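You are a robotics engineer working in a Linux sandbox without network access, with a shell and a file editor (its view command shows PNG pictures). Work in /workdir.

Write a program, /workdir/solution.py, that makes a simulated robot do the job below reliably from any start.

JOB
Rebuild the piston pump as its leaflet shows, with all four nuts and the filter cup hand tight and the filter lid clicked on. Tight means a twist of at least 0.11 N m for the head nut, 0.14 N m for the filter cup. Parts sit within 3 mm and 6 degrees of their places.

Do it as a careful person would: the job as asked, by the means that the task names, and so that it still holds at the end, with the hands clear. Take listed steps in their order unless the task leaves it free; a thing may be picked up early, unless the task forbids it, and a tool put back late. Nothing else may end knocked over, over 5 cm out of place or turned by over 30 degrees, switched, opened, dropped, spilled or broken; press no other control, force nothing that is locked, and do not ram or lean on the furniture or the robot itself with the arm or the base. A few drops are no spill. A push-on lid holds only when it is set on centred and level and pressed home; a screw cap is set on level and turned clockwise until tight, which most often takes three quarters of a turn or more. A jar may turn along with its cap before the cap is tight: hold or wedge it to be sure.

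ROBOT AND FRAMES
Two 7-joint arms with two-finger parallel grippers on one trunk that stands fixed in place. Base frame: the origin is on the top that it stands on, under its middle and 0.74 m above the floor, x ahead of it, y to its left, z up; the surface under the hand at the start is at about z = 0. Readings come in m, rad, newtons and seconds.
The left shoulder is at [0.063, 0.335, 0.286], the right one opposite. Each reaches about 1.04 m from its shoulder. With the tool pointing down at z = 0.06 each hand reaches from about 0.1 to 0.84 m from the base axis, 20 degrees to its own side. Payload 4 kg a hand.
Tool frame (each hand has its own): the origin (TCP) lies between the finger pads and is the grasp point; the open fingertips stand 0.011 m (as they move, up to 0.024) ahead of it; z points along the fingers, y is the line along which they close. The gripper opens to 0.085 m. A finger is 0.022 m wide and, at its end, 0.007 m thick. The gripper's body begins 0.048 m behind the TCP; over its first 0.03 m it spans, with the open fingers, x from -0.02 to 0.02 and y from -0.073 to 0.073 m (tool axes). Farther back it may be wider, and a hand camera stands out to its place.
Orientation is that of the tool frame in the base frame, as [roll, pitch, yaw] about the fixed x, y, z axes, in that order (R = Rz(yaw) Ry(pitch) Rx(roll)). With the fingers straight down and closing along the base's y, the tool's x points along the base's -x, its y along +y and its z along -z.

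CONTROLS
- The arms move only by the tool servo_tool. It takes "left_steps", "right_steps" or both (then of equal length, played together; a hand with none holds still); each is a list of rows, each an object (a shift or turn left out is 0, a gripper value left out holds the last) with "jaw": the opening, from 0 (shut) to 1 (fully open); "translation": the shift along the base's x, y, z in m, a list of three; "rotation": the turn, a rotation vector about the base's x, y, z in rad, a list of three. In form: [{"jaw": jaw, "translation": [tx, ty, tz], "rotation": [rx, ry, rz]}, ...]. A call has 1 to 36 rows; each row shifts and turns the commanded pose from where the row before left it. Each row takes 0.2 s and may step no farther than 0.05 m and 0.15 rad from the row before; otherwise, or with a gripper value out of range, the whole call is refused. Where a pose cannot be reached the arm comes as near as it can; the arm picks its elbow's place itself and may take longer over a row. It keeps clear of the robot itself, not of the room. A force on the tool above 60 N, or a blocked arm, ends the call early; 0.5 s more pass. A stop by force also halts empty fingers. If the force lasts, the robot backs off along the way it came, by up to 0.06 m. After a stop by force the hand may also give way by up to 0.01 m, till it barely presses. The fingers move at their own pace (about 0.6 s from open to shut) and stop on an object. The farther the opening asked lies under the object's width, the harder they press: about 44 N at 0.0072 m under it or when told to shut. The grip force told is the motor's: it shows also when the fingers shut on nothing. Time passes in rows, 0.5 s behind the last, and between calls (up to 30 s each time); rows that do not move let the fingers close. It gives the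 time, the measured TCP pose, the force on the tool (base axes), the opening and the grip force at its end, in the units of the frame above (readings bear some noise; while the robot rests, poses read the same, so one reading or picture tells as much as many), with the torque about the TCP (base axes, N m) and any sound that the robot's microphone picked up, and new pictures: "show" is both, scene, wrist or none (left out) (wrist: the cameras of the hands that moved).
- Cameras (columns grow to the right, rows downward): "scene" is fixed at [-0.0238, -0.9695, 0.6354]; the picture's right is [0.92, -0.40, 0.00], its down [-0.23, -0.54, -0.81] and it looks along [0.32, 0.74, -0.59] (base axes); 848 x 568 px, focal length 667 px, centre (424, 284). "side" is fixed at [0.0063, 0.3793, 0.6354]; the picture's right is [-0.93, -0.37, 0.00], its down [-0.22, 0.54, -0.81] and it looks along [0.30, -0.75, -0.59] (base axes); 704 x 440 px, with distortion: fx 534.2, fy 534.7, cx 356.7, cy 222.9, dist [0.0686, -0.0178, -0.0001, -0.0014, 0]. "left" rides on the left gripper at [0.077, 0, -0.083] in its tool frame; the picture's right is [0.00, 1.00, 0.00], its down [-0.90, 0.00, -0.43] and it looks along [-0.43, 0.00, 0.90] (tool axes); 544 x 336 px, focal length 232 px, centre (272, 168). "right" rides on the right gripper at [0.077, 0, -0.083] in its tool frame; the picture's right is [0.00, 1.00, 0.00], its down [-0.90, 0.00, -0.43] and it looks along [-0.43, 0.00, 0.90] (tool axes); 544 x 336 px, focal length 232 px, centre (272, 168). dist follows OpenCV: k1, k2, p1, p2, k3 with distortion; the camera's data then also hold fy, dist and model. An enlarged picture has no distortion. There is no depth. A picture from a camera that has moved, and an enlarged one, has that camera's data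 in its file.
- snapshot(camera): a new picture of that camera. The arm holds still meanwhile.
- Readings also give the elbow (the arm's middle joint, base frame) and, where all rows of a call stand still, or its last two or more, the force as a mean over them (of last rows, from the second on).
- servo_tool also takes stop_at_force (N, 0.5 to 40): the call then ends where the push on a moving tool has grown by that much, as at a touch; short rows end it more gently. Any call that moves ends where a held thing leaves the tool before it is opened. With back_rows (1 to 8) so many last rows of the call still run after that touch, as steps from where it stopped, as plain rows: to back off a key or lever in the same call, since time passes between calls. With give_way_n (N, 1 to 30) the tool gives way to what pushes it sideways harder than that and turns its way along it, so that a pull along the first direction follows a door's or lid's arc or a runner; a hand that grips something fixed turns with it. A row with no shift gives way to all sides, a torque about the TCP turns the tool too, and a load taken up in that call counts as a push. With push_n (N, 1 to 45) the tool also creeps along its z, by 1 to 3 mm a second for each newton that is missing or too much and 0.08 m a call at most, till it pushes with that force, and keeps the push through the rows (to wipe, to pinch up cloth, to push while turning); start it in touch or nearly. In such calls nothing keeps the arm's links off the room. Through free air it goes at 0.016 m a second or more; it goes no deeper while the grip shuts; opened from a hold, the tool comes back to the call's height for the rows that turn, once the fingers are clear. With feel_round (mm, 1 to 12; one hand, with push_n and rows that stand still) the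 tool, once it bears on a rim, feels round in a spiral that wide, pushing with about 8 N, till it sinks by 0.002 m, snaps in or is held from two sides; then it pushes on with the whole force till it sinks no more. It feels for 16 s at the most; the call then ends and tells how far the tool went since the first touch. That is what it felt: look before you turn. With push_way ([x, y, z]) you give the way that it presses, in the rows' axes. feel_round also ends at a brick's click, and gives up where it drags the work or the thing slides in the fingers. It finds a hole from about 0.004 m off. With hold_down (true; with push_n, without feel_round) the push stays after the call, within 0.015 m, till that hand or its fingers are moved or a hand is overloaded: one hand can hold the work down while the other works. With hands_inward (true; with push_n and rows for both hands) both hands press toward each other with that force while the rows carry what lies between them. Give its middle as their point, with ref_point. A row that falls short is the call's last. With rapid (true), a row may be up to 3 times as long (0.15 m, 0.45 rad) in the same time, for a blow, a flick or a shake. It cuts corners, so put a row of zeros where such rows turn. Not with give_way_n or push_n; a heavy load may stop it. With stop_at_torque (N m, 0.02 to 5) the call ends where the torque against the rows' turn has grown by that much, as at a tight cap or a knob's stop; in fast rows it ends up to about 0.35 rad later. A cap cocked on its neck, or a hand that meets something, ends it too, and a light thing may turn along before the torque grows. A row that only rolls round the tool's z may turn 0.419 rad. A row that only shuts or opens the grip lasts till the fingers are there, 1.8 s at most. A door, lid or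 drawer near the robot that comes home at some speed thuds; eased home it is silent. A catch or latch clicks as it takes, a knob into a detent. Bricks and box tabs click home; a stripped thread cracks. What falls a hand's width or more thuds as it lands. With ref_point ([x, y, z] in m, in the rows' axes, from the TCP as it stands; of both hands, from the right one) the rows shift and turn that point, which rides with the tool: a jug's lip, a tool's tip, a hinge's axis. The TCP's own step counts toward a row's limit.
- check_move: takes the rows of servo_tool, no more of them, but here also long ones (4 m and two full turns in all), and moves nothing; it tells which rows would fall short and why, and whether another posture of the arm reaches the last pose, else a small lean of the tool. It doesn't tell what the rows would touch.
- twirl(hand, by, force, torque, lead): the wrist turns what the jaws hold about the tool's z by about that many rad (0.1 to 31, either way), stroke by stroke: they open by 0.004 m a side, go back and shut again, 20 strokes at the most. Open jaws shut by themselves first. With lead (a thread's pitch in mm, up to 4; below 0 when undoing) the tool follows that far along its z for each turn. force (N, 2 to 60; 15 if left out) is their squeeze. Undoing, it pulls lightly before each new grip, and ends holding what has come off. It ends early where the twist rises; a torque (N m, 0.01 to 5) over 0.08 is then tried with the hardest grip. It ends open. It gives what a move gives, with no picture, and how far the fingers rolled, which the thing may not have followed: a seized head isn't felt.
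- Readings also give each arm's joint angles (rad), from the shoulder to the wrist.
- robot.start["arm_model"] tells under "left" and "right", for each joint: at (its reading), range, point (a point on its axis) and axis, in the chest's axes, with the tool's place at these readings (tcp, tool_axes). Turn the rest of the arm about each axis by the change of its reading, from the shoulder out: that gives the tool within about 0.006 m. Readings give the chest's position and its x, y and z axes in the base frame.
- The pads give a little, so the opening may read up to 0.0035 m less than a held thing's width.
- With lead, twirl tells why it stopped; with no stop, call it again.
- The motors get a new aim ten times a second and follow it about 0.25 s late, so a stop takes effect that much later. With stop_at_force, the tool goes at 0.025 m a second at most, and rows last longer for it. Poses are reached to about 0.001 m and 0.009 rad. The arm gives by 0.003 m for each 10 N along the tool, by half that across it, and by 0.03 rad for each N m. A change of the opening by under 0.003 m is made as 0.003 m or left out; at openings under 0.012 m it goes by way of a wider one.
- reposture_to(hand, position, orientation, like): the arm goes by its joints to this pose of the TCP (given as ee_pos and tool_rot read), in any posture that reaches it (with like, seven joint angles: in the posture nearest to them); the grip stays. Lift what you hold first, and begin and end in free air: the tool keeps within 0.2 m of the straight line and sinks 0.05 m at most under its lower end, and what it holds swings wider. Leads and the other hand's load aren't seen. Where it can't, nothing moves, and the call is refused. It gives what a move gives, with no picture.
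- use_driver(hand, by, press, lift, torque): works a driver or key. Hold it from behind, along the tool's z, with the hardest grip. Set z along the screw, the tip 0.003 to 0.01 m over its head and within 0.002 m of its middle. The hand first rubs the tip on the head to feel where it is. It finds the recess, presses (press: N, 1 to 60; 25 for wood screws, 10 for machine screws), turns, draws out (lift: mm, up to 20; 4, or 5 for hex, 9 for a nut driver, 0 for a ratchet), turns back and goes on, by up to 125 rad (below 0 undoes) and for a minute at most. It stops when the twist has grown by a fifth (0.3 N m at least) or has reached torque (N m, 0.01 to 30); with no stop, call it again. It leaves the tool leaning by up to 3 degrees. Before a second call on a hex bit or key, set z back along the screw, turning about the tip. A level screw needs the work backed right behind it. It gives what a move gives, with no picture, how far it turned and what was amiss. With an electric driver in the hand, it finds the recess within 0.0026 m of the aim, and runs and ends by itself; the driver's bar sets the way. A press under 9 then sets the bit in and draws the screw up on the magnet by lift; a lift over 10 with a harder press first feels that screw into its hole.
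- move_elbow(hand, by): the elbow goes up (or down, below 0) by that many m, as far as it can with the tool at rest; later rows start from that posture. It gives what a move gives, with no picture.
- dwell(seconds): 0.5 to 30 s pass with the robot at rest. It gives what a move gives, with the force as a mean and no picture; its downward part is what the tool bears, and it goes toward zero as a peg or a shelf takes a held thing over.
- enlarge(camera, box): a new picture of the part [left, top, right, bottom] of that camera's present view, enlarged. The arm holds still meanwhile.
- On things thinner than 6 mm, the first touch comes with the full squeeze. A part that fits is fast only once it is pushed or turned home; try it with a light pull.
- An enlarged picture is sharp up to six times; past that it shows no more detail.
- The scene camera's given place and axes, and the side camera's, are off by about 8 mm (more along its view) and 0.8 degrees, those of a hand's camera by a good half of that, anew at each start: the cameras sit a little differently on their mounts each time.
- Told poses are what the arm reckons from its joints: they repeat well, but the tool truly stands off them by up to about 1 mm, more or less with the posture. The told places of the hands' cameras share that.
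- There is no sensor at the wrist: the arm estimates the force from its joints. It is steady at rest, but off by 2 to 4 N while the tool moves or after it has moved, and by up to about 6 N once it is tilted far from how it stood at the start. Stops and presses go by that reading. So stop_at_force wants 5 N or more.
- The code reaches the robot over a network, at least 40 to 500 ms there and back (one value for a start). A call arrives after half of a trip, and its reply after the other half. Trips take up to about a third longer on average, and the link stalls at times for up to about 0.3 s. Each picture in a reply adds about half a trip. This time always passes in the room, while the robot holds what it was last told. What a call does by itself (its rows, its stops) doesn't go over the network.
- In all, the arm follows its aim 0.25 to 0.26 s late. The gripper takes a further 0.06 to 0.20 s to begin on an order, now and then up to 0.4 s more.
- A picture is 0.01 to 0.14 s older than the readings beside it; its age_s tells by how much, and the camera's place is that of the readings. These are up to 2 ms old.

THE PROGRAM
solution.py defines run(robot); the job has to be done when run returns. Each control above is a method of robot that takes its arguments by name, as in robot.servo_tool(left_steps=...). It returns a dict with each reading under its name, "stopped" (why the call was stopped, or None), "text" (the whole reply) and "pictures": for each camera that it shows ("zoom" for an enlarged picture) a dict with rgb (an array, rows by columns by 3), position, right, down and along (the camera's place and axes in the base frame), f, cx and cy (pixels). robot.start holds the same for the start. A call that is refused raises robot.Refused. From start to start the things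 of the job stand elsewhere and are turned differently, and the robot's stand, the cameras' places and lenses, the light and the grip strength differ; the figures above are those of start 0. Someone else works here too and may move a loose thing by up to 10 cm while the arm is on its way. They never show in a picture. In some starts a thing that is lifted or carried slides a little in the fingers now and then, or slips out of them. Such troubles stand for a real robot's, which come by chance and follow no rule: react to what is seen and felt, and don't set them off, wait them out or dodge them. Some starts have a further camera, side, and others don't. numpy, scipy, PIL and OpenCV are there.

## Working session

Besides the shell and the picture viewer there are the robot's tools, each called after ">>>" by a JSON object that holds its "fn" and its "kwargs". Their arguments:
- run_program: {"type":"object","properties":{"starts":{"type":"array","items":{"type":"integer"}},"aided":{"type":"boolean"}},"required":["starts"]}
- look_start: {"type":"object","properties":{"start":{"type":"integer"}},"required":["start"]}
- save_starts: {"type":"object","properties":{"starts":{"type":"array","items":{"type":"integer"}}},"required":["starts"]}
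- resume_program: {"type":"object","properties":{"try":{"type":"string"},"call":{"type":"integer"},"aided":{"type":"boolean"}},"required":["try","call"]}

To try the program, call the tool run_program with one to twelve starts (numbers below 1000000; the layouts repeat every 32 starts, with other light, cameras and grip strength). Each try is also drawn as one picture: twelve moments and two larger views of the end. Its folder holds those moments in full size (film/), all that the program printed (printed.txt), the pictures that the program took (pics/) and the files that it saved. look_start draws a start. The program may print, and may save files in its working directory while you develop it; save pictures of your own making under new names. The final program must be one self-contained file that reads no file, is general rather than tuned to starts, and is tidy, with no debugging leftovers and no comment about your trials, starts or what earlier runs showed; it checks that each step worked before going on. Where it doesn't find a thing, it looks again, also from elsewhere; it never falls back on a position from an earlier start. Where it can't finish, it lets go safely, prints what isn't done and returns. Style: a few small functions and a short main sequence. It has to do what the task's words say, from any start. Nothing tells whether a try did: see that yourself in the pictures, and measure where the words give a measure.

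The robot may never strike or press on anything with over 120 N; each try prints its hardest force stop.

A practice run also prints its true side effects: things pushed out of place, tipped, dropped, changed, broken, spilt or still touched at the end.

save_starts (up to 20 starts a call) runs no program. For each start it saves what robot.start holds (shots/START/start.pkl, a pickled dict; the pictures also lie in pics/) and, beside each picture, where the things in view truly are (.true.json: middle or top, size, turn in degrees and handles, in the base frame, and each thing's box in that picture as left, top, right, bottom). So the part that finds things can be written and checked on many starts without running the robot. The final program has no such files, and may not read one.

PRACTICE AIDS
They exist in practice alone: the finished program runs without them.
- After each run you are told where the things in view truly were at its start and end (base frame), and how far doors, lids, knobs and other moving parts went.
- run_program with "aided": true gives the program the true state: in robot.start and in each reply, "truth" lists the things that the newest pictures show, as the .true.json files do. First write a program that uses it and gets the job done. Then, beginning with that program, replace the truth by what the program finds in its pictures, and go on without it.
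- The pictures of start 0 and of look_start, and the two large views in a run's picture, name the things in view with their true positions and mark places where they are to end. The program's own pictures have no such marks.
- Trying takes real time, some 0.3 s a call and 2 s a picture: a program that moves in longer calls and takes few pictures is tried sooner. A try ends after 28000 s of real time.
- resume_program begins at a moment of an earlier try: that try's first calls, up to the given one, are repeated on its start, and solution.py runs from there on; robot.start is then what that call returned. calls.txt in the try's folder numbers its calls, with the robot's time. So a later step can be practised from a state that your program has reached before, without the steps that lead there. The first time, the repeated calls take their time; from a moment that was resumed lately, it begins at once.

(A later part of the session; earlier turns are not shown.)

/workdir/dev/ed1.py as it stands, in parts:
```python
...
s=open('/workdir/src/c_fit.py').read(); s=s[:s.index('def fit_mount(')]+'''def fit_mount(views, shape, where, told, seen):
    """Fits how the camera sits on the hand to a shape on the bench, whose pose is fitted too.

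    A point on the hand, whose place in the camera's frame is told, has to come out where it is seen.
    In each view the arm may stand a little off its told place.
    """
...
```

>>> {"fn": "run_program", "kwargs": {"starts": [1032,1033,1034,1035,1036,1037,1038,1039,1040,1041,1042,1043]}}

```text
start 1032: the program ran to its end; ended at 1070 s after 612 calls; force stops 0; side effects: none; picture: runs/061_start1032/film.png
truly, at the start (base frame, m): finned cylinder middle [0.085, -0.128, 0.022], turned 171.0 degrees; piston middle [0.155, 0.006, 0.033], turned 84.0 degrees; valve plate middle [0.409, 0.037, 0.016], turned -107.0 degrees; disc valve middle [0.378, -0.077, 0.008], turned -19.0 degrees; disc valve middle [0.445, -0.224, 0.008], turned -123.0 degrees; cylinder head middle [0.205, 0.143, 0.018], turned 143.0 degrees; pleated filter middle [0.419, -0.129, 0.013], turned 100.0 degrees; head nut middle [0.177, -0.147, 0.008], turned -118.0 degrees; head nut middle [0.388, -0.275, 0.008], turned 122.0 degrees; head nut middle [0.137, -0.248, 0.008], turned -164.0 degrees; head nut middle [0.225, -0.38, 0.008], turned -71.0 degrees; filter cup middle [0.352, -0.203, 0.015], turned 87.0 degrees; filter lid middle [0.324, -0.327, 0.009], turned -26.0 degrees; pump leaflet middle [0.568, -0.067, 0.133], turned -90.0 degrees; short plate rest middle [0.409, 0.037, 0.006], turned -107.0 degrees; pump crankcase middle [0.288, -0.055, 0.067], turned -90.0 degrees
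truly, at the end (base frame, m): finned cylinder middle [0.28, -0.055, 0.072], turned -91.0 degrees; piston middle [0.28, -0.055, 0.057], turned 54.0 degrees; valve plate middle [0.28, -0.054, 0.098], turned -90.0 degrees; disc valve middle [0.281, -0.042, 0.106], turned -103.0 degrees; disc valve middle [0.28, -0.066, 0.106], turned 167.0 degrees; cylinder head middle [0.28, -0.054, 0.119], turned 89.0 degrees; pleated filter middle [0.28, -0.055, 0.152], turned 55.0 degrees; head nut middle [0.261, -0.025, 0.13], turned -156.0 degrees; head nut middle [0.299, -0.025, 0.13], turned 140.0 degrees; head nut middle [0.299, -0.085, 0.13], turned 86.0 degrees; head nut middle [0.261, -0.085, 0.13], turned 17.0 degrees; filter cup middle [0.28, -0.054, 0.143], turned 169.0 degrees; filter lid middle [0.28, -0.054, 0.162], turned 17.0 degrees; pump crankcase middle [0.288, -0.055, 0.067], turned -90.0 degrees; short plate rest middle [0.409, 0.037, 0.006], turned -107.0 degrees; pump leaflet middle [0.568, -0.067, 0.133], turned -90.0 degrees

start 1033: the program ran to its end; ended at 1115 s after 609 calls; force stops 0; side effects: none; picture: runs/061_start1033/film.png
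truly, at the start (base frame, m): finned cylinder middle [0.171, -0.041, 0.022], turned 148.0 degrees; piston middle [0.251, 0.086, 0.033], turned 170.0 degrees; valve plate middle [0.434, 0.008, 0.016], turned -64.0 degrees; disc valve middle [0.32, -0.464, 0.008], turned -80.0 degrees; disc valve middle [0.314, -0.008, 0.008], turned 17.0 degrees; cylinder head middle [0.189, -0.177, 0.018], turned 123.0 degrees; pleated filter middle [0.446, -0.29, 0.013], turned 54.0 degrees; head nut middle [0.213, -0.256, 0.008], turned -100.0 degrees; head nut middle [0.327, -0.345, 0.008], turned -158.0 degrees; head nut middle [0.267, -0.455, 0.019], turned -120.0 degrees; head nut middle [0.149, -0.418, 0.008], turned -128.0 degrees; filter cup middle [0.47, -0.409, 0.015], turned 15.0 degrees; filter lid middle [0.388, -0.432, 0.009], turned -76.0 degrees; pump leaflet middle [0.601, -0.122, 0.133], turned -88.0 degrees; pegged nut block middle [0.235, -0.386, 0.009], turned -83.0 degrees; short plate rest middle [0.434, 0.008, 0.006], turned -64.0 degrees
truly, at the end (base frame, m): finned cylinder middle [0.331, -0.155, 0.072], turned 90.0 degrees; piston middle [0.331, -0.155, 0.057], turned 141.0 degrees; valve plate middle [0.33, -0.155, 0.098], turned -90.0 degrees; disc valve middle [0.331, -0.143, 0.106], turned 38.0 degrees; disc valve middle [0.33, -0.166, 0.106], turned -23.0 degrees; cylinder head middle [0.331, -0.155, 0.119], turned 90.0 degrees; pleated filter middle [0.33, -0.155, 0.152], turned 178.0 degrees; head nut middle [0.311, -0.125, 0.13], turned -39.0 degrees; head nut middle [0.349, -0.125, 0.13], turned -104.0 degrees; head nut middle [0.311, -0.185, 0.13], turned -48.0 degrees; head nut middle [0.349, -0.185, 0.13], turned -158.0 degrees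; filter cup middle [0.331, -0.155, 0.143], turned 131.0 degrees; filter lid middle [0.331, -0.155, 0.162], turned -29.0 degrees; pump crankcase middle [0.338, -0.155, 0.067], turned -90.0 degrees; pump leaflet middle [0.601, -0.122, 0.133], turned -88.0 degrees; short plate rest middle [0.434, 0.008, 0.006], turned -64.0 degrees
Trouble: the finned cylinder is not where it was seen.

start 1034: the program ran to its end; ended at 1194 s after 643 calls; force stops 0; side effects: none; picture: runs/061_start1034/film.png
truly, at the start (base frame, m): finned cylinder middle [0.137, -0.017, 0.022], turned 93.0 degrees; piston middle [0.447, 0.031, 0.033], turned -125.0 degrees; valve plate middle [0.377, 0.052, 0.016], turned -90.0 degrees; disc valve middle [0.324, 0.011, 0.008], turned -114.0 degrees; disc valve middle [0.3, -0.194, 0.008], turned -177.0 degrees; cylinder head middle [0.094, 0.101, 0.018], turned -62.0 degrees; pleated filter middle [0.084, -0.202, 0.013], turned 97.0 degrees; head nut middle [0.129, -0.099, 0.008], turned 148.0 degrees; head nut middle [0.195, -0.063, 0.008], turned -13.0 degrees; head nut middle [0.209, -0.127, 0.008], turned 173.0 degrees; head nut middle [0.484, -0.232, 0.008], turned 93.0 degrees; filter cup middle [0.444, -0.062, 0.015], turned -93.0 degrees; filter lid middle [0.463, -0.362, 0.009], turned 74.0 degrees; pump leaflet middle [0.614, -0.105, 0.133], turned -90.0 degrees; short plate rest middle [0.377, 0.052, 0.006], turned -90.0 degrees; pump crankcase middle [0.338, -0.105, 0.067], turned -90.0 degrees
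truly, at the end (base frame, m): finned cylinder middle [0.331, -0.105, 0.072], turned 89.0 degrees; piston middle [0.331, -0.105, 0.057], turned -124.0 degrees; valve plate middle [0.331, -0.105, 0.098], turned -91.0 degrees; disc valve middle [0.331, -0.116, 0.106], turned 157.0 degrees; disc valve middle [0.331, -0.093, 0.106], turned 177.0 degrees; cylinder head middle [0.331, -0.105, 0.119], turned -91.0 degrees; pleated filter middle [0.33, -0.105, 0.152], turned 66.0 degrees; head nut middle [0.349, -0.075, 0.13], turned 138.0 degrees; head nut middle [0.311, -0.135, 0.13], turned -44.0 degrees; head nut middle [0.311, -0.075, 0.13], turned 144.0 degrees; head nut middle [0.349, -0.135, 0.13], turned 144.0 degrees; filter cup middle [0.331, -0.105, 0.143], turned -25.0 degrees; filter lid middle [0.331, -0.105, 0.162], turned 116.0 degrees; pump crankcase middle [0.338, -0.105, 0.067], turned -91.0 degrees; short plate rest middle [0.377, 0.052, 0.006], turned -90.0 degrees; pump leaflet middle [0.614, -0.105, 0.133], turned -90.0 degrees
truly, parts that move: light switch rocker turns from -7 (shut) to 7 (open) degrees: 7 at the start, 7 to 7 on the way, 7 at the end
Trouble: the disc valve is not where it was seen.

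start 1035: the program ran to its end; ended at 1230 s after 701 calls; force stops 0; side effects: none; picture: runs/061_start1035/film.png
truly, at the start (base frame, m): finned cylinder middle [0.404, -0.096, 0.022], turned 71.0 degrees; piston middle [0.301, 0.123, 0.033], turned -7.0 degrees; valve plate middle [0.218, 0.088, 0.016], turned -61.0 degrees; disc valve middle [0.117, -0.208, 0.008], turned -170.0 degrees; disc valve middle [0.098, -0.034, 0.008], turned 159.0 degrees; cylinder head middle [0.185, -0.117, 0.018], turned -90.0 degrees; pleated filter middle [0.255, -0.365, 0.013], turned 50.0 degrees; head nut middle [0.417, -0.28, 0.008], turned 120.0 degrees; head nut middle [0.111, -0.161, 0.008], turned -93.0 degrees; head nut middle [0.145, -0.045, 0.008], turned 15.0 degrees; head nut middle [0.187, -0.384, 0.008], turned 150.0 degrees; filter cup middle [0.347, -0.219, 0.015], turned -83.0 degrees; filter lid middle [0.369, -0.335, 0.009], turned 179.0 degrees; pump leaflet middle [0.564, -0.055, 0.133], turned -90.0 degrees; light switch rocker middle [0.686, -0.25, 0.453], turned to 7.0 degrees (shut -7.0, open 7.0); pump crankcase middle [0.288, -0.055, 0.067], turned -90.0 degrees
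truly, at the end (base frame, m): finned cylinder middle [0.28, -0.054, 0.072], turned 90.0 degrees; piston middle [0.28, -0.054, 0.057], turned -25.0 degrees; valve plate middle [0.28, -0.054, 0.098], turned -90.0 degrees; disc valve middle [0.28, -0.042, 0.106], turned 126.0 degrees; cylinder head middle [0.281, -0.054, 0.119], turned -90.0 degrees; pleated filter middle [0.28, -0.053, 0.152], turned 168.0 degrees; head nut middle [0.299, -0.085, 0.13], turned 25.0 degrees; head nut middle [0.261, -0.085, 0.13], turned -102.0 degrees; head nut middle [0.261, -0.025, 0.13], turned 25.0 degrees; head nut middle [0.299, -0.025, 0.13], turned -174.0 degrees; filter cup middle [0.281, -0.054, 0.143], turned 29.0 degrees; filter lid middle [0.281, -0.054, 0.162], turned -19.0 degrees; pump crankcase middle [0.288, -0.055, 0.067], turned -90.0 degrees; short plate rest middle [0.218, 0.088, 0.006], turned -61.0 degrees; pump leaflet middle [0.564, -0.055, 0.133], turned -90.0 degrees; pegged nut block middle [0.205, -0.245, 0.009], turned -90.0 degrees
truly, parts that move: light switch rocker turns from -7 (shut) to 7 (open) degrees: 7 at the start, 7 to 7 on the way, 7 at the end; door turns from 0 (shut) to 100 (open) degrees: 0 at the start, 0 to 0 on the way, 0 at the end
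Trouble: the filter lid was not recognised in the fingers.
Trouble: the filter lid was not recognised in the fingers.

start 1036: the program ran to its end; ended at 1377 s after 653 calls; force stops 0; side effects: none; picture: runs/061_start1036/film.png
truly, at the start (base frame, m): finned cylinder middle [0.209, -0.127, 0.022], turned -167.0 degrees; piston middle [0.497, 0.059, 0.033], turned -138.0 degrees; valve plate middle [0.394, -0.05, 0.016], turned -92.0 degrees; disc valve middle [0.481, -0.132, 0.008], turned -161.0 degrees; disc valve middle [0.411, -0.373, 0.008], turned 78.0 degrees; cylinder head middle [0.095, -0.079, 0.018], turned 56.0 degrees; pleated filter middle [0.598, -0.475, 0.013], turned -6.0 degrees; head nut middle [0.466, -0.39, 0.008], turned 152.0 degrees; head nut middle [0.286, -0.3, 0.008], turned -83.0 degrees; head nut middle [0.472, -0.297, 0.008], turned 154.0 degrees; head nut middle [0.358, -0.344, 0.008], turned 104.0 degrees; filter cup middle [0.198, -0.243, 0.015], turned 145.0 degrees; filter lid middle [0.369, -0.468, 0.009], turned -86.0 degrees; pump leaflet middle [0.607, -0.206, 0.133], turned -91.0 degrees; short plate rest middle [0.394, -0.05, 0.006], turned -92.0 degrees; piston block middle [0.461, 0.072, 0.016], turned -115.0 degrees
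truly, at the end (base frame, m): finned cylinder middle [0.331, -0.204, 0.072], turned 90.0 degrees; piston middle [0.332, -0.204, 0.057], turned -154.0 degrees; valve plate middle [0.331, -0.204, 0.098], turned -90.0 degrees; disc valve middle [0.332, -0.193, 0.106], turned 114.0 degrees; disc valve middle [0.331, -0.216, 0.106], turned 102.0 degrees; cylinder head middle [0.331, -0.205, 0.119], turned 90.0 degrees; pleated filter middle [0.331, -0.204, 0.152], turned 72.0 degrees; head nut middle [0.349, -0.175, 0.13], turned 81.0 degrees; head nut middle [0.311, -0.175, 0.13], turned -153.0 degrees; head nut middle [0.349, -0.235, 0.13], turned -92.0 degrees; head nut middle [0.311, -0.235, 0.13], turned 140.0 degrees; filter cup middle [0.331, -0.205, 0.143], turned 176.0 degrees; filter lid middle [0.331, -0.205, 0.162], turned -40.0 degrees; pump crankcase middle [0.338, -0.205, 0.067], turned -90.0 degrees; short plate rest middle [0.394, -0.05, 0.006], turned -92.0 degrees; pump leaflet middle [0.607, -0.206, 0.133], turned -91.0 degrees
Trouble: the finned cylinder is not where it was seen.

start 1037: the program ran to its end; ended at 1146 s after 574 calls; force stops 0; side effects: none; picture: runs/061_start1037/film.png
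truly, at the start (base frame, m): finned cylinder middle [0.198, 0.133, 0.022], turned 9.0 degrees; piston middle [0.293, 0.137, 0.033], turned -165.0 degrees; valve plate middle [0.402, 0.041, 0.016], turned -107.0 degrees; disc valve middle [0.305, -0.383, 0.019], turned -128.0 degrees; disc valve middle [0.311, -0.331, 0.019], turned 90.0 degrees; cylinder head middle [0.113, -0.02, 0.018], turned -14.0 degrees; pleated filter middle [0.219, -0.199, 0.013], turned -84.0 degrees; head nut middle [0.473, -0.216, 0.008], turned -86.0 degrees; head nut middle [0.208, -0.397, 0.008], turned 88.0 degrees; head nut middle [0.267, 0.034, 0.008], turned -170.0 degrees; head nut middle [0.234, -0.341, 0.008], turned 165.0 degrees; filter cup middle [0.171, -0.109, 0.015], turned -46.0 degrees; filter lid middle [0.447, -0.326, 0.009], turned -115.0 degrees; pump leaflet middle [0.61, -0.109, 0.133], turned -89.0 degrees; short plate rest middle [0.402, 0.041, 0.006], turned -107.0 degrees; pump crankcase middle [0.338, -0.105, 0.067], turned -90.0 degrees
truly, at the end (base frame, m): finned cylinder middle [0.331, -0.105, 0.072], turned -90.0 degrees; piston middle [0.331, -0.105, 0.057], turned 169.0 degrees; valve plate middle [0.331, -0.105, 0.098], turned -90.0 degrees; disc valve middle [0.331, -0.117, 0.106], turned -67.0 degrees; disc valve middle [0.331, -0.093, 0.106], turned 139.0 degrees; cylinder head middle [0.331, -0.105, 0.119], turned -90.0 degrees; pleated filter middle [0.332, -0.105, 0.152], turned -69.0 degrees; head nut middle [0.311, -0.075, 0.13], turned -76.0 degrees; head nut middle [0.349, -0.135, 0.13], turned 160.0 degrees; head nut middle [0.311, -0.135, 0.13], turned 154.0 degrees; head nut middle [0.349, -0.075, 0.13], turned -145.0 degrees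; filter cup middle [0.331, -0.105, 0.143], turned -9.0 degrees; filter lid middle [0.331, -0.105, 0.162], turned -69.0 degrees; pump crankcase middle [0.338, -0.105, 0.067], turned -90.0 degrees; short plate rest middle [0.402, 0.041, 0.006], turned -107.0 degrees; pump leaflet middle [0.61, -0.109, 0.133], turned -89.0 degrees

start 1038: the program ran to its end; ended at 1337 s after 675 calls; force stops 0; side effects: none; picture: runs/061_start1038/film.png
truly, at the start (base frame, m): finned cylinder middle [0.145, 0.028, 0.022], turned 28.0 degrees; piston middle [0.225, 0.226, 0.033], turned -104.0 degrees; valve plate middle [0.338, 0.083, 0.016], turned -113.0 degrees; disc valve middle [0.33, -0.15, 0.008], turned -63.0 degrees; disc valve middle [0.186, -0.131, 0.008], turned 113.0 degrees; cylinder head middle [0.248, 0.132, 0.018], turned 94.0 degrees; pleated filter middle [0.424, -0.21, 0.013], turned -94.0 degrees; head nut middle [0.44, -0.267, 0.008], turned -109.0 degrees; head nut middle [0.395, -0.305, 0.008], turned -97.0 degrees; head nut middle [0.279, -0.292, 0.007], turned 88.0 degrees; head nut middle [0.408, -0.095, 0.008], turned -8.0 degrees; filter cup middle [-0.013, -0.243, 0.015], turned -105.0 degrees; filter lid middle [0.327, -0.321, 0.009], turned -54.0 degrees; pump leaflet middle [0.554, 0.048, 0.133], turned -92.0 degrees; pump crankcase middle [0.288, -0.055, 0.067], turned -90.0 degrees; short plate rest middle [0.338, 0.083, 0.006], turned -113.0 degrees
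truly, at the end (base frame, m): finned cylinder middle [0.28, -0.055, 0.072], turned 90.0 degrees; valve plate middle [0.28, -0.054, 0.098], turned -90.0 degrees; disc valve middle [0.28, -0.065, 0.106], turned 25.0 degrees; disc valve middle [0.28, -0.043, 0.106], turned 124.0 degrees; cylinder head middle [0.28, -0.054, 0.119], turned 90.0 degrees; pleated filter middle [0.281, -0.054, 0.152], turned 11.0 degrees; head nut middle [0.299, -0.085, 0.13], turned -161.0 degrees; head nut middle [0.261, -0.085, 0.13], turned -48.0 degrees; head nut middle [0.299, -0.025, 0.13], turned 75.0 degrees; head nut middle [0.261, -0.025, 0.13], turned -39.0 degrees; filter cup middle [0.28, -0.054, 0.143], turned 94.0 degrees; filter lid middle [0.28, -0.054, 0.162], turned 12.0 degrees; pump crankcase middle [0.288, -0.055, 0.067], turned -90.0 degrees; short plate rest middle [0.338, 0.083, 0.006], turned -113.0 degrees; pump leaflet middle [0.554, 0.048, 0.133], turned -92.0 degrees; pegged nut block middle [0.206, -0.24, 0.009], turned -89.0 degrees
Trouble: the disc valve is not where it was seen.

start 1039: the program ran to its end; ended at 1040 s after 590 calls; force stops 0; side effects: none; picture: runs/061_start1039/film.png
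truly, at the start (base frame, m): finned cylinder middle [0.219, 0.023, 0.022], turned -171.0 degrees; piston middle [0.219, 0.118, 0.033], turned 96.0 degrees; valve plate middle [0.425, 0.033, 0.016], turned -56.0 degrees; disc valve middle [0.488, -0.254, 0.008], turned -159.0 degrees; disc valve middle [0.314, -0.404, 0.008], turned -40.0 degrees; cylinder head middle [0.184, -0.106, 0.018], turned -101.0 degrees; pleated filter middle [0.489, -0.421, 0.013], turned -7.0 degrees; head nut middle [0.196, -0.206, 0.008], turned 55.0 degrees; head nut middle [0.27, -0.198, 0.008], turned -97.0 degrees; head nut middle [0.48, -0.359, 0.008], turned 68.0 degrees; head nut middle [0.373, -0.313, 0.008], turned 53.0 degrees; filter cup middle [0.463, -0.102, 0.015], turned -140.0 degrees; filter lid middle [0.399, -0.379, 0.009], turned 94.0 degrees; pump leaflet middle [0.614, -0.105, 0.133], turned -90.0 degrees; short plate rest middle [0.425, 0.033, 0.006], turned -56.0 degrees; piston block middle [0.395, 0.157, 0.016], turned -90.0 degrees
truly, at the end (base frame, m): finned cylinder middle [0.33, -0.105, 0.072], turned 90.0 degrees; valve plate middle [0.331, -0.105, 0.098], turned -90.0 degrees; disc valve middle [0.331, -0.116, 0.106], turned -64.0 degrees; disc valve middle [0.331, -0.093, 0.106], turned 20.0 degrees; cylinder head middle [0.331, -0.105, 0.119], turned -90.0 degrees; pleated filter middle [0.331, -0.105, 0.152], turned 142.0 degrees; head nut middle [0.311, -0.135, 0.13], turned 83.0 degrees; head nut middle [0.349, -0.075, 0.13], turned -123.0 degrees; head nut middle [0.349, -0.135, 0.13], turned 31.0 degrees; head nut middle [0.311, -0.075, 0.13], turned 90.0 degrees; filter cup middle [0.331, -0.105, 0.143], turned -68.0 degrees; filter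 lid middle [0.331, -0.105, 0.162], turned 142.0 degrees; pump crankcase middle [0.338, -0.105, 0.067], turned -90.0 degrees; short plate rest middle [0.426, 0.033, 0.006], turned -56.0 degrees; pump leaflet middle [0.614, -0.105, 0.133], turned -90.0 degrees; pegged nut block middle [0.275, -0.283, 0.009], turned -89.0 degrees

start 1040: the program ran to its end; ended at 1177 s after 633 calls; force stops 0; side effects: none; picture: runs/061_start1040/film.png
truly, at the start (base frame, m): finned cylinder middle [0.116, -0.049, 0.022], turned 21.0 degrees; piston middle [0.568, 0.16, 0.033], turned -145.0 degrees; valve plate middle [0.403, 0.044, 0.016], turned -119.0 degrees; disc valve middle [0.174, 0.073, 0.008], turned 69.0 degrees; disc valve middle [0.217, -0.407, 0.008], turned 30.0 degrees; cylinder head middle [0.278, 0.074, 0.018], turned -62.0 degrees; pleated filter middle [0.46, -0.375, 0.013], turned 179.0 degrees; head nut middle [0.22, -0.127, 0.008], turned 125.0 degrees; head nut middle [0.455, -0.325, 0.008], turned 151.0 degrees; head nut middle [0.453, -0.058, 0.008], turned -118.0 degrees; head nut middle [0.319, -0.227, 0.008], turned -103.0 degrees; filter cup middle [0.155, -0.15, 0.015], turned 49.0 degrees; filter lid middle [0.447, -0.256, 0.009], turned -65.0 degrees; pump leaflet middle [0.604, -0.102, 0.133], turned -90.0 degrees; short plate rest middle [0.403, 0.044, 0.006], turned -119.0 degrees; pump crankcase middle [0.338, -0.105, 0.067], turned -90.0 degrees
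truly, at the end (base frame, m): finned cylinder middle [0.33, -0.105, 0.072], turned -90.0 degrees; piston middle [0.33, -0.105, 0.057], turned -128.0 degrees; valve plate middle [0.331, -0.105, 0.098], turned -90.0 degrees; disc valve middle [0.33, -0.094, 0.106], turned 34.0 degrees; disc valve middle [0.33, -0.116, 0.106], turned -17.0 degrees; cylinder head middle [0.331, -0.105, 0.119], turned -90.0 degrees; pleated filter middle [0.33, -0.106, 0.152], turned 148.0 degrees; head nut middle [0.349, -0.135, 0.13], turned 93.0 degrees; head nut middle [0.311, -0.135, 0.13], turned 83.0 degrees; head nut middle [0.349, -0.075, 0.13], turned -96.0 degrees; head nut middle [0.311, -0.075, 0.13], turned -29.0 degrees; filter cup middle [0.331, -0.105, 0.143], turned 12.0 degrees; filter lid middle [0.331, -0.105, 0.162], turned -21.0 degrees; pump crankcase middle [0.338, -0.105, 0.067], turned -90.0 degrees; short plate rest middle [0.403, 0.044, 0.006], turned -120.0 degrees; pump leaflet middle [0.604, -0.102, 0.133], turned -90.0 degrees
truly, parts that move: light switch rocker turns from -7 (shut) to 7 (open) degrees: 7 at the start, 7 to 7 on the way, 7 at the end
Trouble: the filter cup is not where it was seen.

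start 1041: the program ran to its end; ended at 1586 s after 751 calls; force stops 0; side effects: none; picture: runs/061_start1041/film.png
truly, at the start (base frame, m): finned cylinder middle [0.245, -0.069, 0.022], turned -90.0 degrees; piston middle [0.222, 0.038, 0.033], turned 60.0 degrees; valve plate middle [0.351, -0.074, 0.016], turned -96.0 degrees; disc valve middle [0.251, -0.193, 0.008], turned 162.0 degrees; disc valve middle [0.148, -0.409, 0.008], turned 129.0 degrees; cylinder head middle [0.127, -0.178, 0.018], turned -134.0 degrees; pleated filter middle [0.441, -0.368, 0.013], turned -33.0 degrees; head nut middle [0.183, -0.288, 0.008], turned -1.0 degrees; head nut middle [0.341, -0.332, 0.008], turned 94.0 degrees; head nut middle [0.34, -0.477, 0.008], turned 135.0 degrees; head nut middle [0.151, -0.484, 0.008], turned -9.0 degrees; filter cup middle [0.463, -0.265, 0.015], turned 27.0 degrees; filter lid middle [0.433, -0.503, 0.009], turned 90.0 degrees; pump leaflet middle [0.614, -0.205, 0.133], turned -90.0 degrees; pegged nut block middle [0.255, -0.395, 0.009], turned -90.0 degrees; piston block middle [0.395, 0.057, 0.016], turned -90.0 degrees
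truly, at the end (base frame, m): finned cylinder middle [0.331, -0.205, 0.072], turned -90.0 degrees; valve plate middle [0.331, -0.205, 0.098], turned -90.0 degrees; disc valve middle [0.331, -0.216, 0.106], turned 96.0 degrees; disc valve middle [0.331, -0.193, 0.106], turned -162.0 degrees; cylinder head middle [0.331, -0.205, 0.119], turned -90.0 degrees; pleated filter middle [0.331, -0.205, 0.152], turned -63.0 degrees; head nut middle [0.311, -0.175, 0.13], turned -15.0 degrees; head nut middle [0.349, -0.175, 0.13], turned 160.0 degrees; head nut middle [0.311, -0.235, 0.13], turned -144.0 degrees; head nut middle [0.349, -0.235, 0.13], turned 102.0 degrees; filter cup middle [0.331, -0.205, 0.143], turned 92.0 degrees; filter lid middle [0.331, -0.205, 0.162], turned 131.0 degrees; pump crankcase middle [0.338, -0.205, 0.067], turned -90.0 degrees; short plate rest middle [0.352, -0.075, 0.006], turned -96.0 degrees; pump leaflet middle [0.614, -0.205, 0.133], turned -90.0 degrees; pegged nut block middle [0.255, -0.395, 0.009], turned -90.0 degrees
Trouble: the finned cylinder left the fingers.
Trouble: the valve plate left the fingers.
Trouble: the head nut is not where it was seen.

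start 1042: the program ran to its end; ended at 1310 s after 707 calls; force stops 0; side effects: none; picture: runs/061_start1042/film.png
truly, at the start (base frame, m): finned cylinder middle [0.201, 0.063, 0.022], turned 0.0 degrees; piston middle [0.383, 0.174, 0.033], turned -123.0 degrees; valve plate middle [0.371, 0.084, 0.016], turned -93.0 degrees; disc valve middle [0.434, -0.038, 0.008], turned 22.0 degrees; disc valve middle [0.439, -0.227, 0.008], turned 24.0 degrees; cylinder head middle [0.259, 0.192, 0.018], turned 110.0 degrees; pleated filter middle [0.12, -0.236, 0.013], turned -159.0 degrees; head nut middle [0.219, -0.108, 0.008], turned 112.0 degrees; head nut middle [0.322, -0.149, 0.008], turned 112.0 degrees; head nut middle [0.48, 0.005, 0.008], turned 136.0 degrees; head nut middle [0.335, -0.255, 0.019], turned 90.0 degrees; filter cup middle [0.131, -0.119, 0.015], turned 83.0 degrees; filter lid middle [0.465, -0.326, 0.009], turned -91.0 degrees; pump leaflet middle [0.607, -0.043, 0.133], turned -89.0 degrees; pegged nut block middle [0.32, -0.267, 0.009], turned -71.0 degrees; short plate rest middle [0.371, 0.084, 0.006], turned -93.0 degrees
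truly, at the end (base frame, m): finned cylinder middle [0.331, -0.054, 0.072], turned -91.0 degrees; piston middle [0.331, -0.055, 0.057], turned -138.0 degrees; valve plate middle [0.331, -0.054, 0.098], turned -91.0 degrees; disc valve middle [0.33, -0.042, 0.106], turned 114.0 degrees; disc valve middle [0.331, -0.066, 0.106], turned 60.0 degrees; cylinder head middle [0.331, -0.055, 0.119], turned 90.0 degrees; pleated filter middle [0.33, -0.055, 0.152], turned -173.0 degrees; head nut middle [0.349, -0.085, 0.13], turned 84.0 degrees; head nut middle [0.312, -0.025, 0.13], turned -155.0 degrees; head nut middle [0.311, -0.085, 0.13], turned 17.0 degrees; head nut middle [0.35, -0.025, 0.13], turned 138.0 degrees; filter cup middle [0.331, -0.055, 0.143], turned 104.0 degrees; filter lid middle [0.331, -0.055, 0.162], turned -46.0 degrees; pump crankcase middle [0.338, -0.055, 0.067], turned -91.0 degrees; short plate rest middle [0.371, 0.084, 0.006], turned -93.0 degrees; pump leaflet middle [0.607, -0.047, 0.133], turned -89.0 degrees
Trouble: the finned cylinder is not where it was seen.
Trouble: the head nut is not where it was seen.

start 1043: the program ran to its end; ended at 1175 s after 639 calls; force stops 0; side effects: none; picture: runs/061_start1043/film.png
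truly, at the start (base frame, m): finned cylinder middle [0.231, 0.135, 0.022], turned 21.0 degrees; piston middle [0.41, 0.021, 0.033], turned -88.0 degrees; valve plate middle [0.342, 0.026, 0.016], turned -95.0 degrees; disc valve middle [0.414, -0.289, 0.008], turned 140.0 degrees; disc valve middle [0.282, -0.387, 0.008], turned -99.0 degrees; cylinder head middle [0.244, 0.032, 0.018], turned 43.0 degrees; pleated filter middle [0.482, -0.371, 0.013], turned -21.0 degrees; head nut middle [0.382, -0.21, 0.008], turned -140.0 degrees; head nut middle [0.323, -0.409, 0.008], turned 41.0 degrees; head nut middle [0.186, -0.382, 0.008], turned -76.0 degrees; head nut middle [0.185, -0.413, 0.008], turned 15.0 degrees; filter cup middle [0.387, -0.377, 0.015], turned -135.0 degrees; filter lid middle [0.095, -0.182, 0.009], turned 53.0 degrees; pump leaflet middle [0.614, -0.105, 0.133], turned -90.0 degrees; pump crankcase middle [0.338, -0.105, 0.067], turned -90.0 degrees; short plate rest middle [0.342, 0.026, 0.006], turned -95.0 degrees
truly, at the end (base frame, m): finned cylinder middle [0.331, -0.105, 0.072], turned 90.0 degrees; piston middle [0.331, -0.104, 0.057], turned -78.0 degrees; valve plate middle [0.33, -0.105, 0.098], turned -90.0 degrees; disc valve middle [0.33, -0.093, 0.106], turned 164.0 degrees; disc valve middle [0.33, -0.115, 0.106], turned 102.0 degrees; cylinder head middle [0.33, -0.105, 0.119], turned 90.0 degrees; pleated filter middle [0.33, -0.105, 0.152], turned -45.0 degrees; head nut middle [0.311, -0.135, 0.13], turned -90.0 degrees; head nut middle [0.311, -0.075, 0.13], turned 97.0 degrees; head nut middle [0.349, -0.135, 0.13], turned -82.0 degrees; head nut middle [0.349, -0.075, 0.13], turned 94.0 degrees; filter cup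 middle [0.33, -0.105, 0.143], turned -23.0 degrees; filter lid middle [0.33, -0.105, 0.162], turned 71.0 degrees; pump crankcase middle [0.338, -0.105, 0.067], turned -90.0 degrees; short plate rest middle [0.342, 0.026, 0.006], turned -95.0 degrees; pump leaflet middle [0.614, -0.105, 0.133], turned -90.0 degrees
Trouble: the piston left the fingers.
Trouble: the valve plate left the fingers.
```

```bash
cd /workdir && cat pp.py && ls runs/061_start1035 | head -20 && ls runs/061_start1035/pics | wc -l && head -c 1200 runs/061_start1035/calls.txt
```

```text
"""pp.py run from to [cols] [width] [every]: the close-ups of a run between two calls"""
import cv2,glob,numpy as np,json,sys
d=glob.glob('/workdir/runs/'+sys.argv[1].replace('_','_start'))[0]+'/'; a,b=int(sys.argv[2]),int(sys.argv[3])
cols,w,ev=([int(x) for x in sys.argv[4:]]+[4,330,1][len(sys.argv)-4:])
E=[(int(l.split()[0]),float(l.split()[1])) for l in open(d+'calls.txt') if 'enlarge' in l]
P=sorted(glob.glob(d+'pics/*_zoom.png'),key=lambda p:int(p.split('/')[-1].split('_')[0])); ims=[]
for e,p in zip(E[-len(P):],P):
    j=json.load(open(p[:-3]+'json'))
    if a<=e[0]<=b and (j['position'][2]<0.36 or ev<0):
        im=cv2.resize(cv2.imread(p),(w,w*336//544),interpolation=cv2.INTER_AREA); cv2.putText(im,'%d %.0fs z%.0f'%(*e,j['position'][2]*1e3),(4,14),0,.5,(0,255,255)); ims.append(im)
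ims=ims[::abs(ev)]; print(len(ims))
while len(ims)%cols: ims.append(ims[0]*0)
cv2.imwrite('/tmp/m.jpg',np.vstack([np.hstack(ims[i:i+cols]) for i in range(0,len(ims),cols)]))
calls.txt
film
film.png
pics
printed.txt
solution.py
372
1 5.0 s servo_tool
2 6.0 s servo_tool
3 7.0 s servo_tool
4 10.2 s servo_tool
5 10.2 s enlarge
6 11.9 s servo_tool
7 12.1 s enlarge
8 13.9 s servo_tool
9 14.0 s enlarge
10 16.0 s servo_tool
11 16.1 s enlarge
12 17.5 s servo_tool
13 17.6 s enlarge
14 19.3 s servo_tool
15 19.4 s enlarge
16 20.8 s servo_tool
17 20.9 s enlarge
18 23.1 s servo_tool
19 23.2 s enlarge
20 25.2 s servo_tool
21 25.3 s enlarge
22 27.2 s servo_tool
23 27.3 s enlarge
24 29.2 s servo_tool
25 29.2 s enlarge
26 35.1 s check_move
27 37.8 s servo_tool
28 37.9 s enlarge
29 38.1 s check_move
30 41.7 s servo_tool
31 41.8 s enlarge
32 42.0 s check_move
33 45.8 s servo_tool
34 45.9 s enlarge
35 47.6 s servo_tool
36 47.7 s enlarge
37 77.8 s check_move
38 79.6 s servo_tool
39 82.8 s servo_tool
40 82.9 s enlarge
41 83.6 s check_move
42 85.6 s servo_tool
43 87.5 s servo_tool
44 88.6 s servo_tool
45 88.7 s enlarge
46 90.0 s servo_tool
47 90.1 s check_move
48 92.2 s servo_tool
49 92.3 s enlarge
50 92.5 s enlarge
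51 93.6 s servo_tool
52 94.7 s servo_tool
53 94.8 s enlarge
54 95.7 s servo_tool
55 95.8 s enlarge
56 98.3 s servo_tool
57 98.4 s enlarge
58 102.3 s servo_tool
59 104.4 s servo_tool
60 104.5 s enlarge
61 106.0 s servo_t
```

View /workdir/runs/061_start1035/film.png

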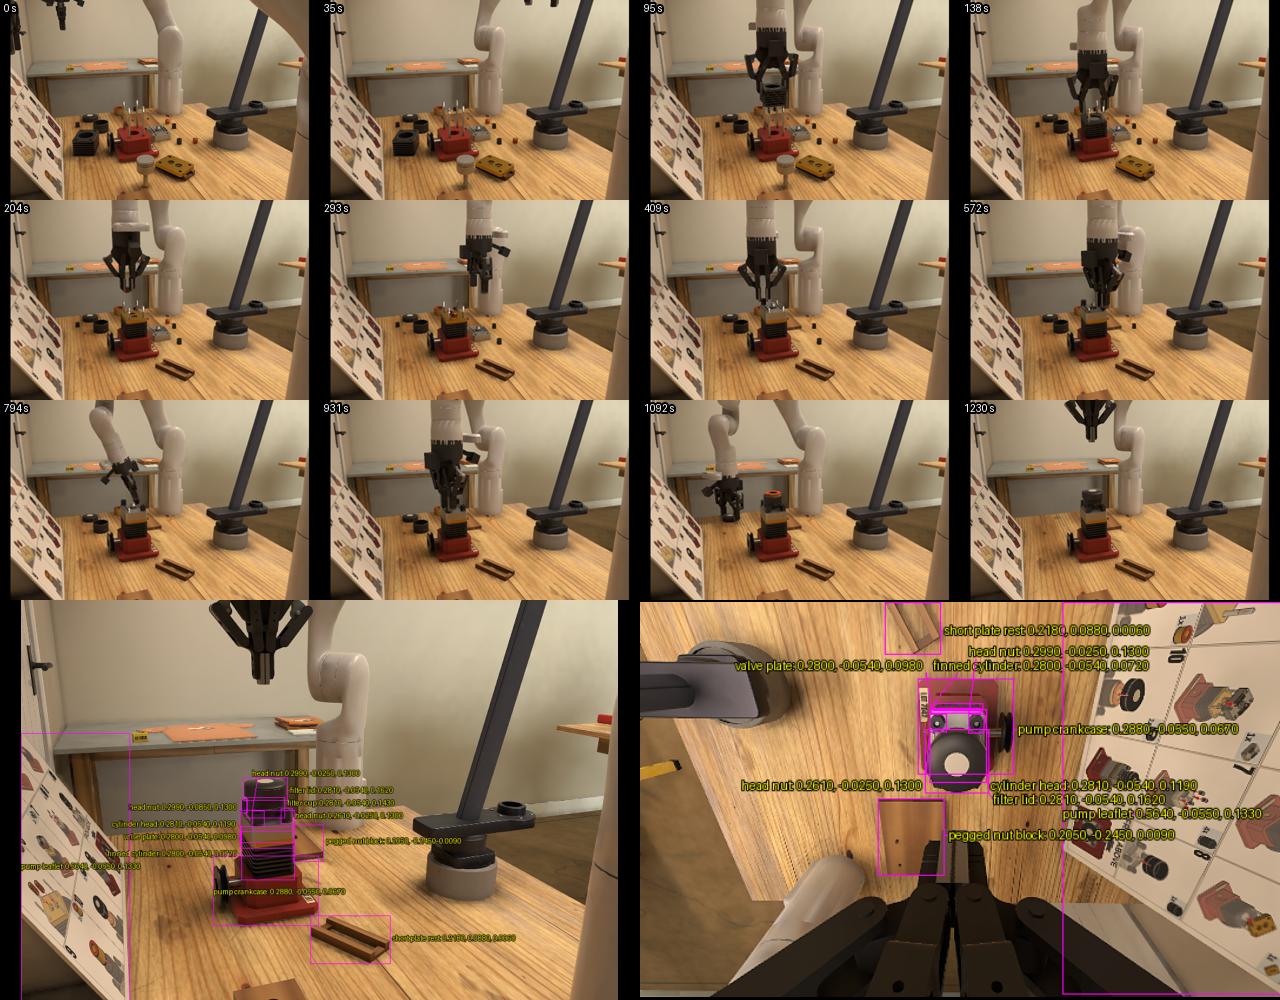

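```bash
cd /workdir && python pp.py 061_1035 150 215 5 260 && cp /tmp/m.jpg /tmp/m1.jpg && python pp.py 061_1035 610 701 6 260 && cp /tmp/m.jpg /tmp/m2.jpg
```

```text
19
18
```

View /tmp/m1.jpg

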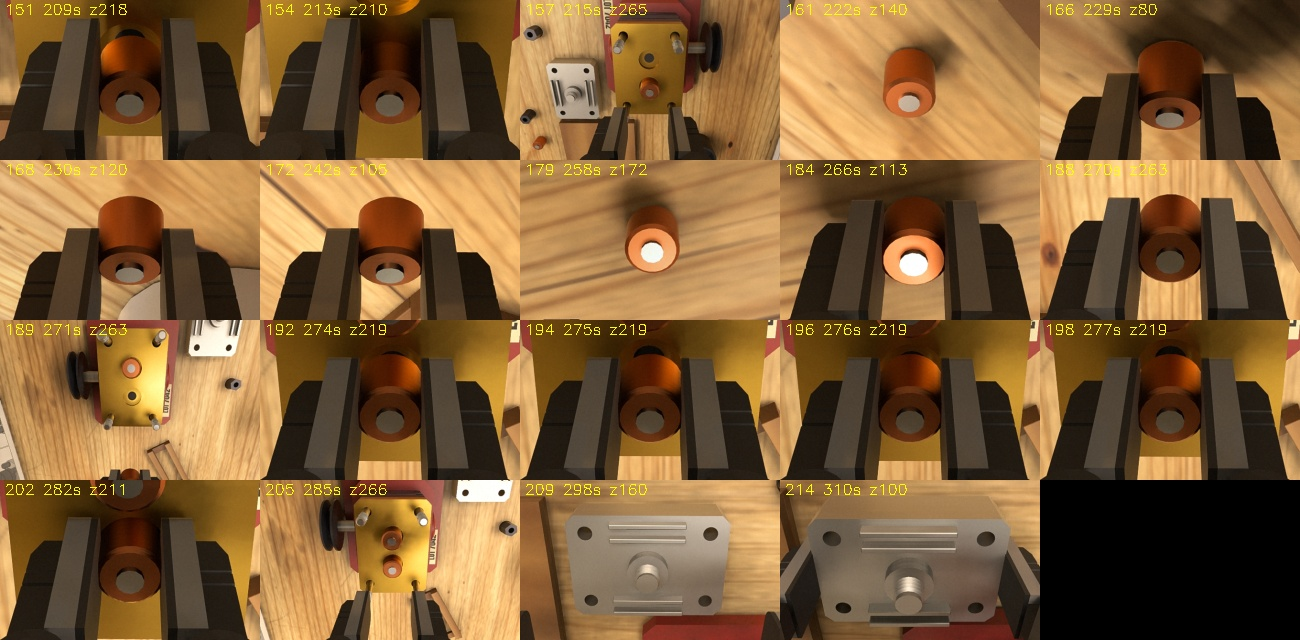

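View /tmp/m2.jpg

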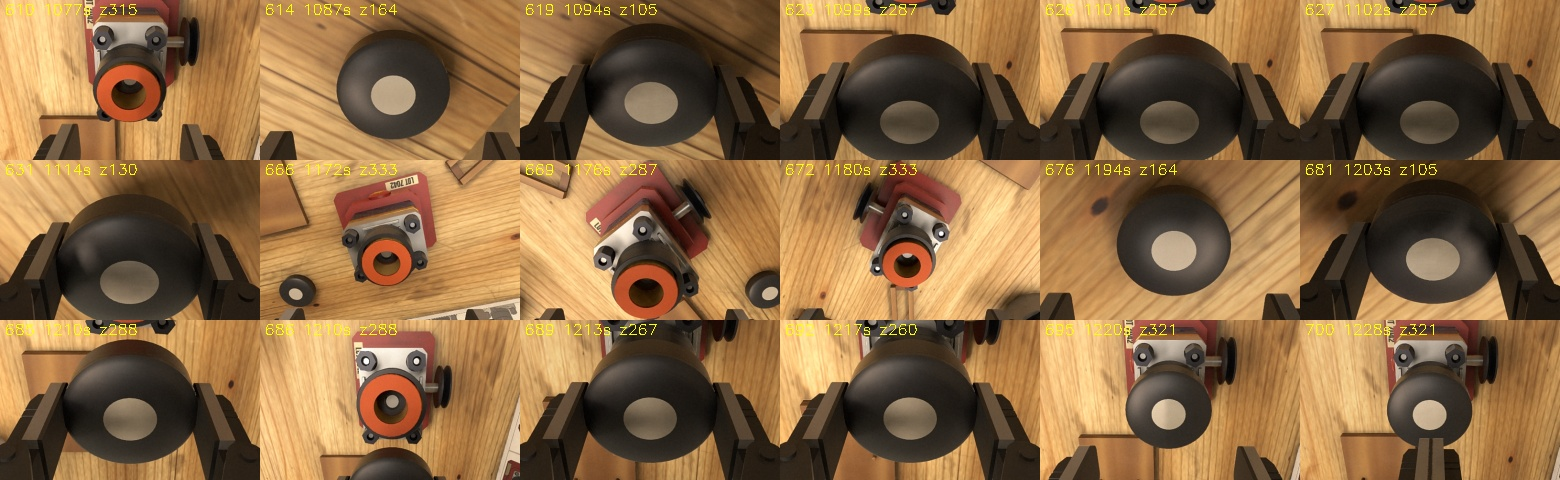

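```bash
cd /workdir && python pp.py 061_1038 70 115 8 190 && cp /tmp/m.jpg /tmp/a.jpg && python pp.py 061_1039 65 105 8 190 && cp /tmp/m.jpg /tmp/b.jpg && python pp.py 061_1041 85 175 8 190 && cp /tmp/m.jpg /tmp/c.jpg && python -c "
import cv2,numpy as np
cv2.imwrite('/tmp/m.jpg',np.vstack([np.pad(cv2.imread('/tmp/%s.jpg'%k),((0,8),(0,0),(0,0)),constant_values=255) for k in 'abc']))"
```

```text
15
14
22
```

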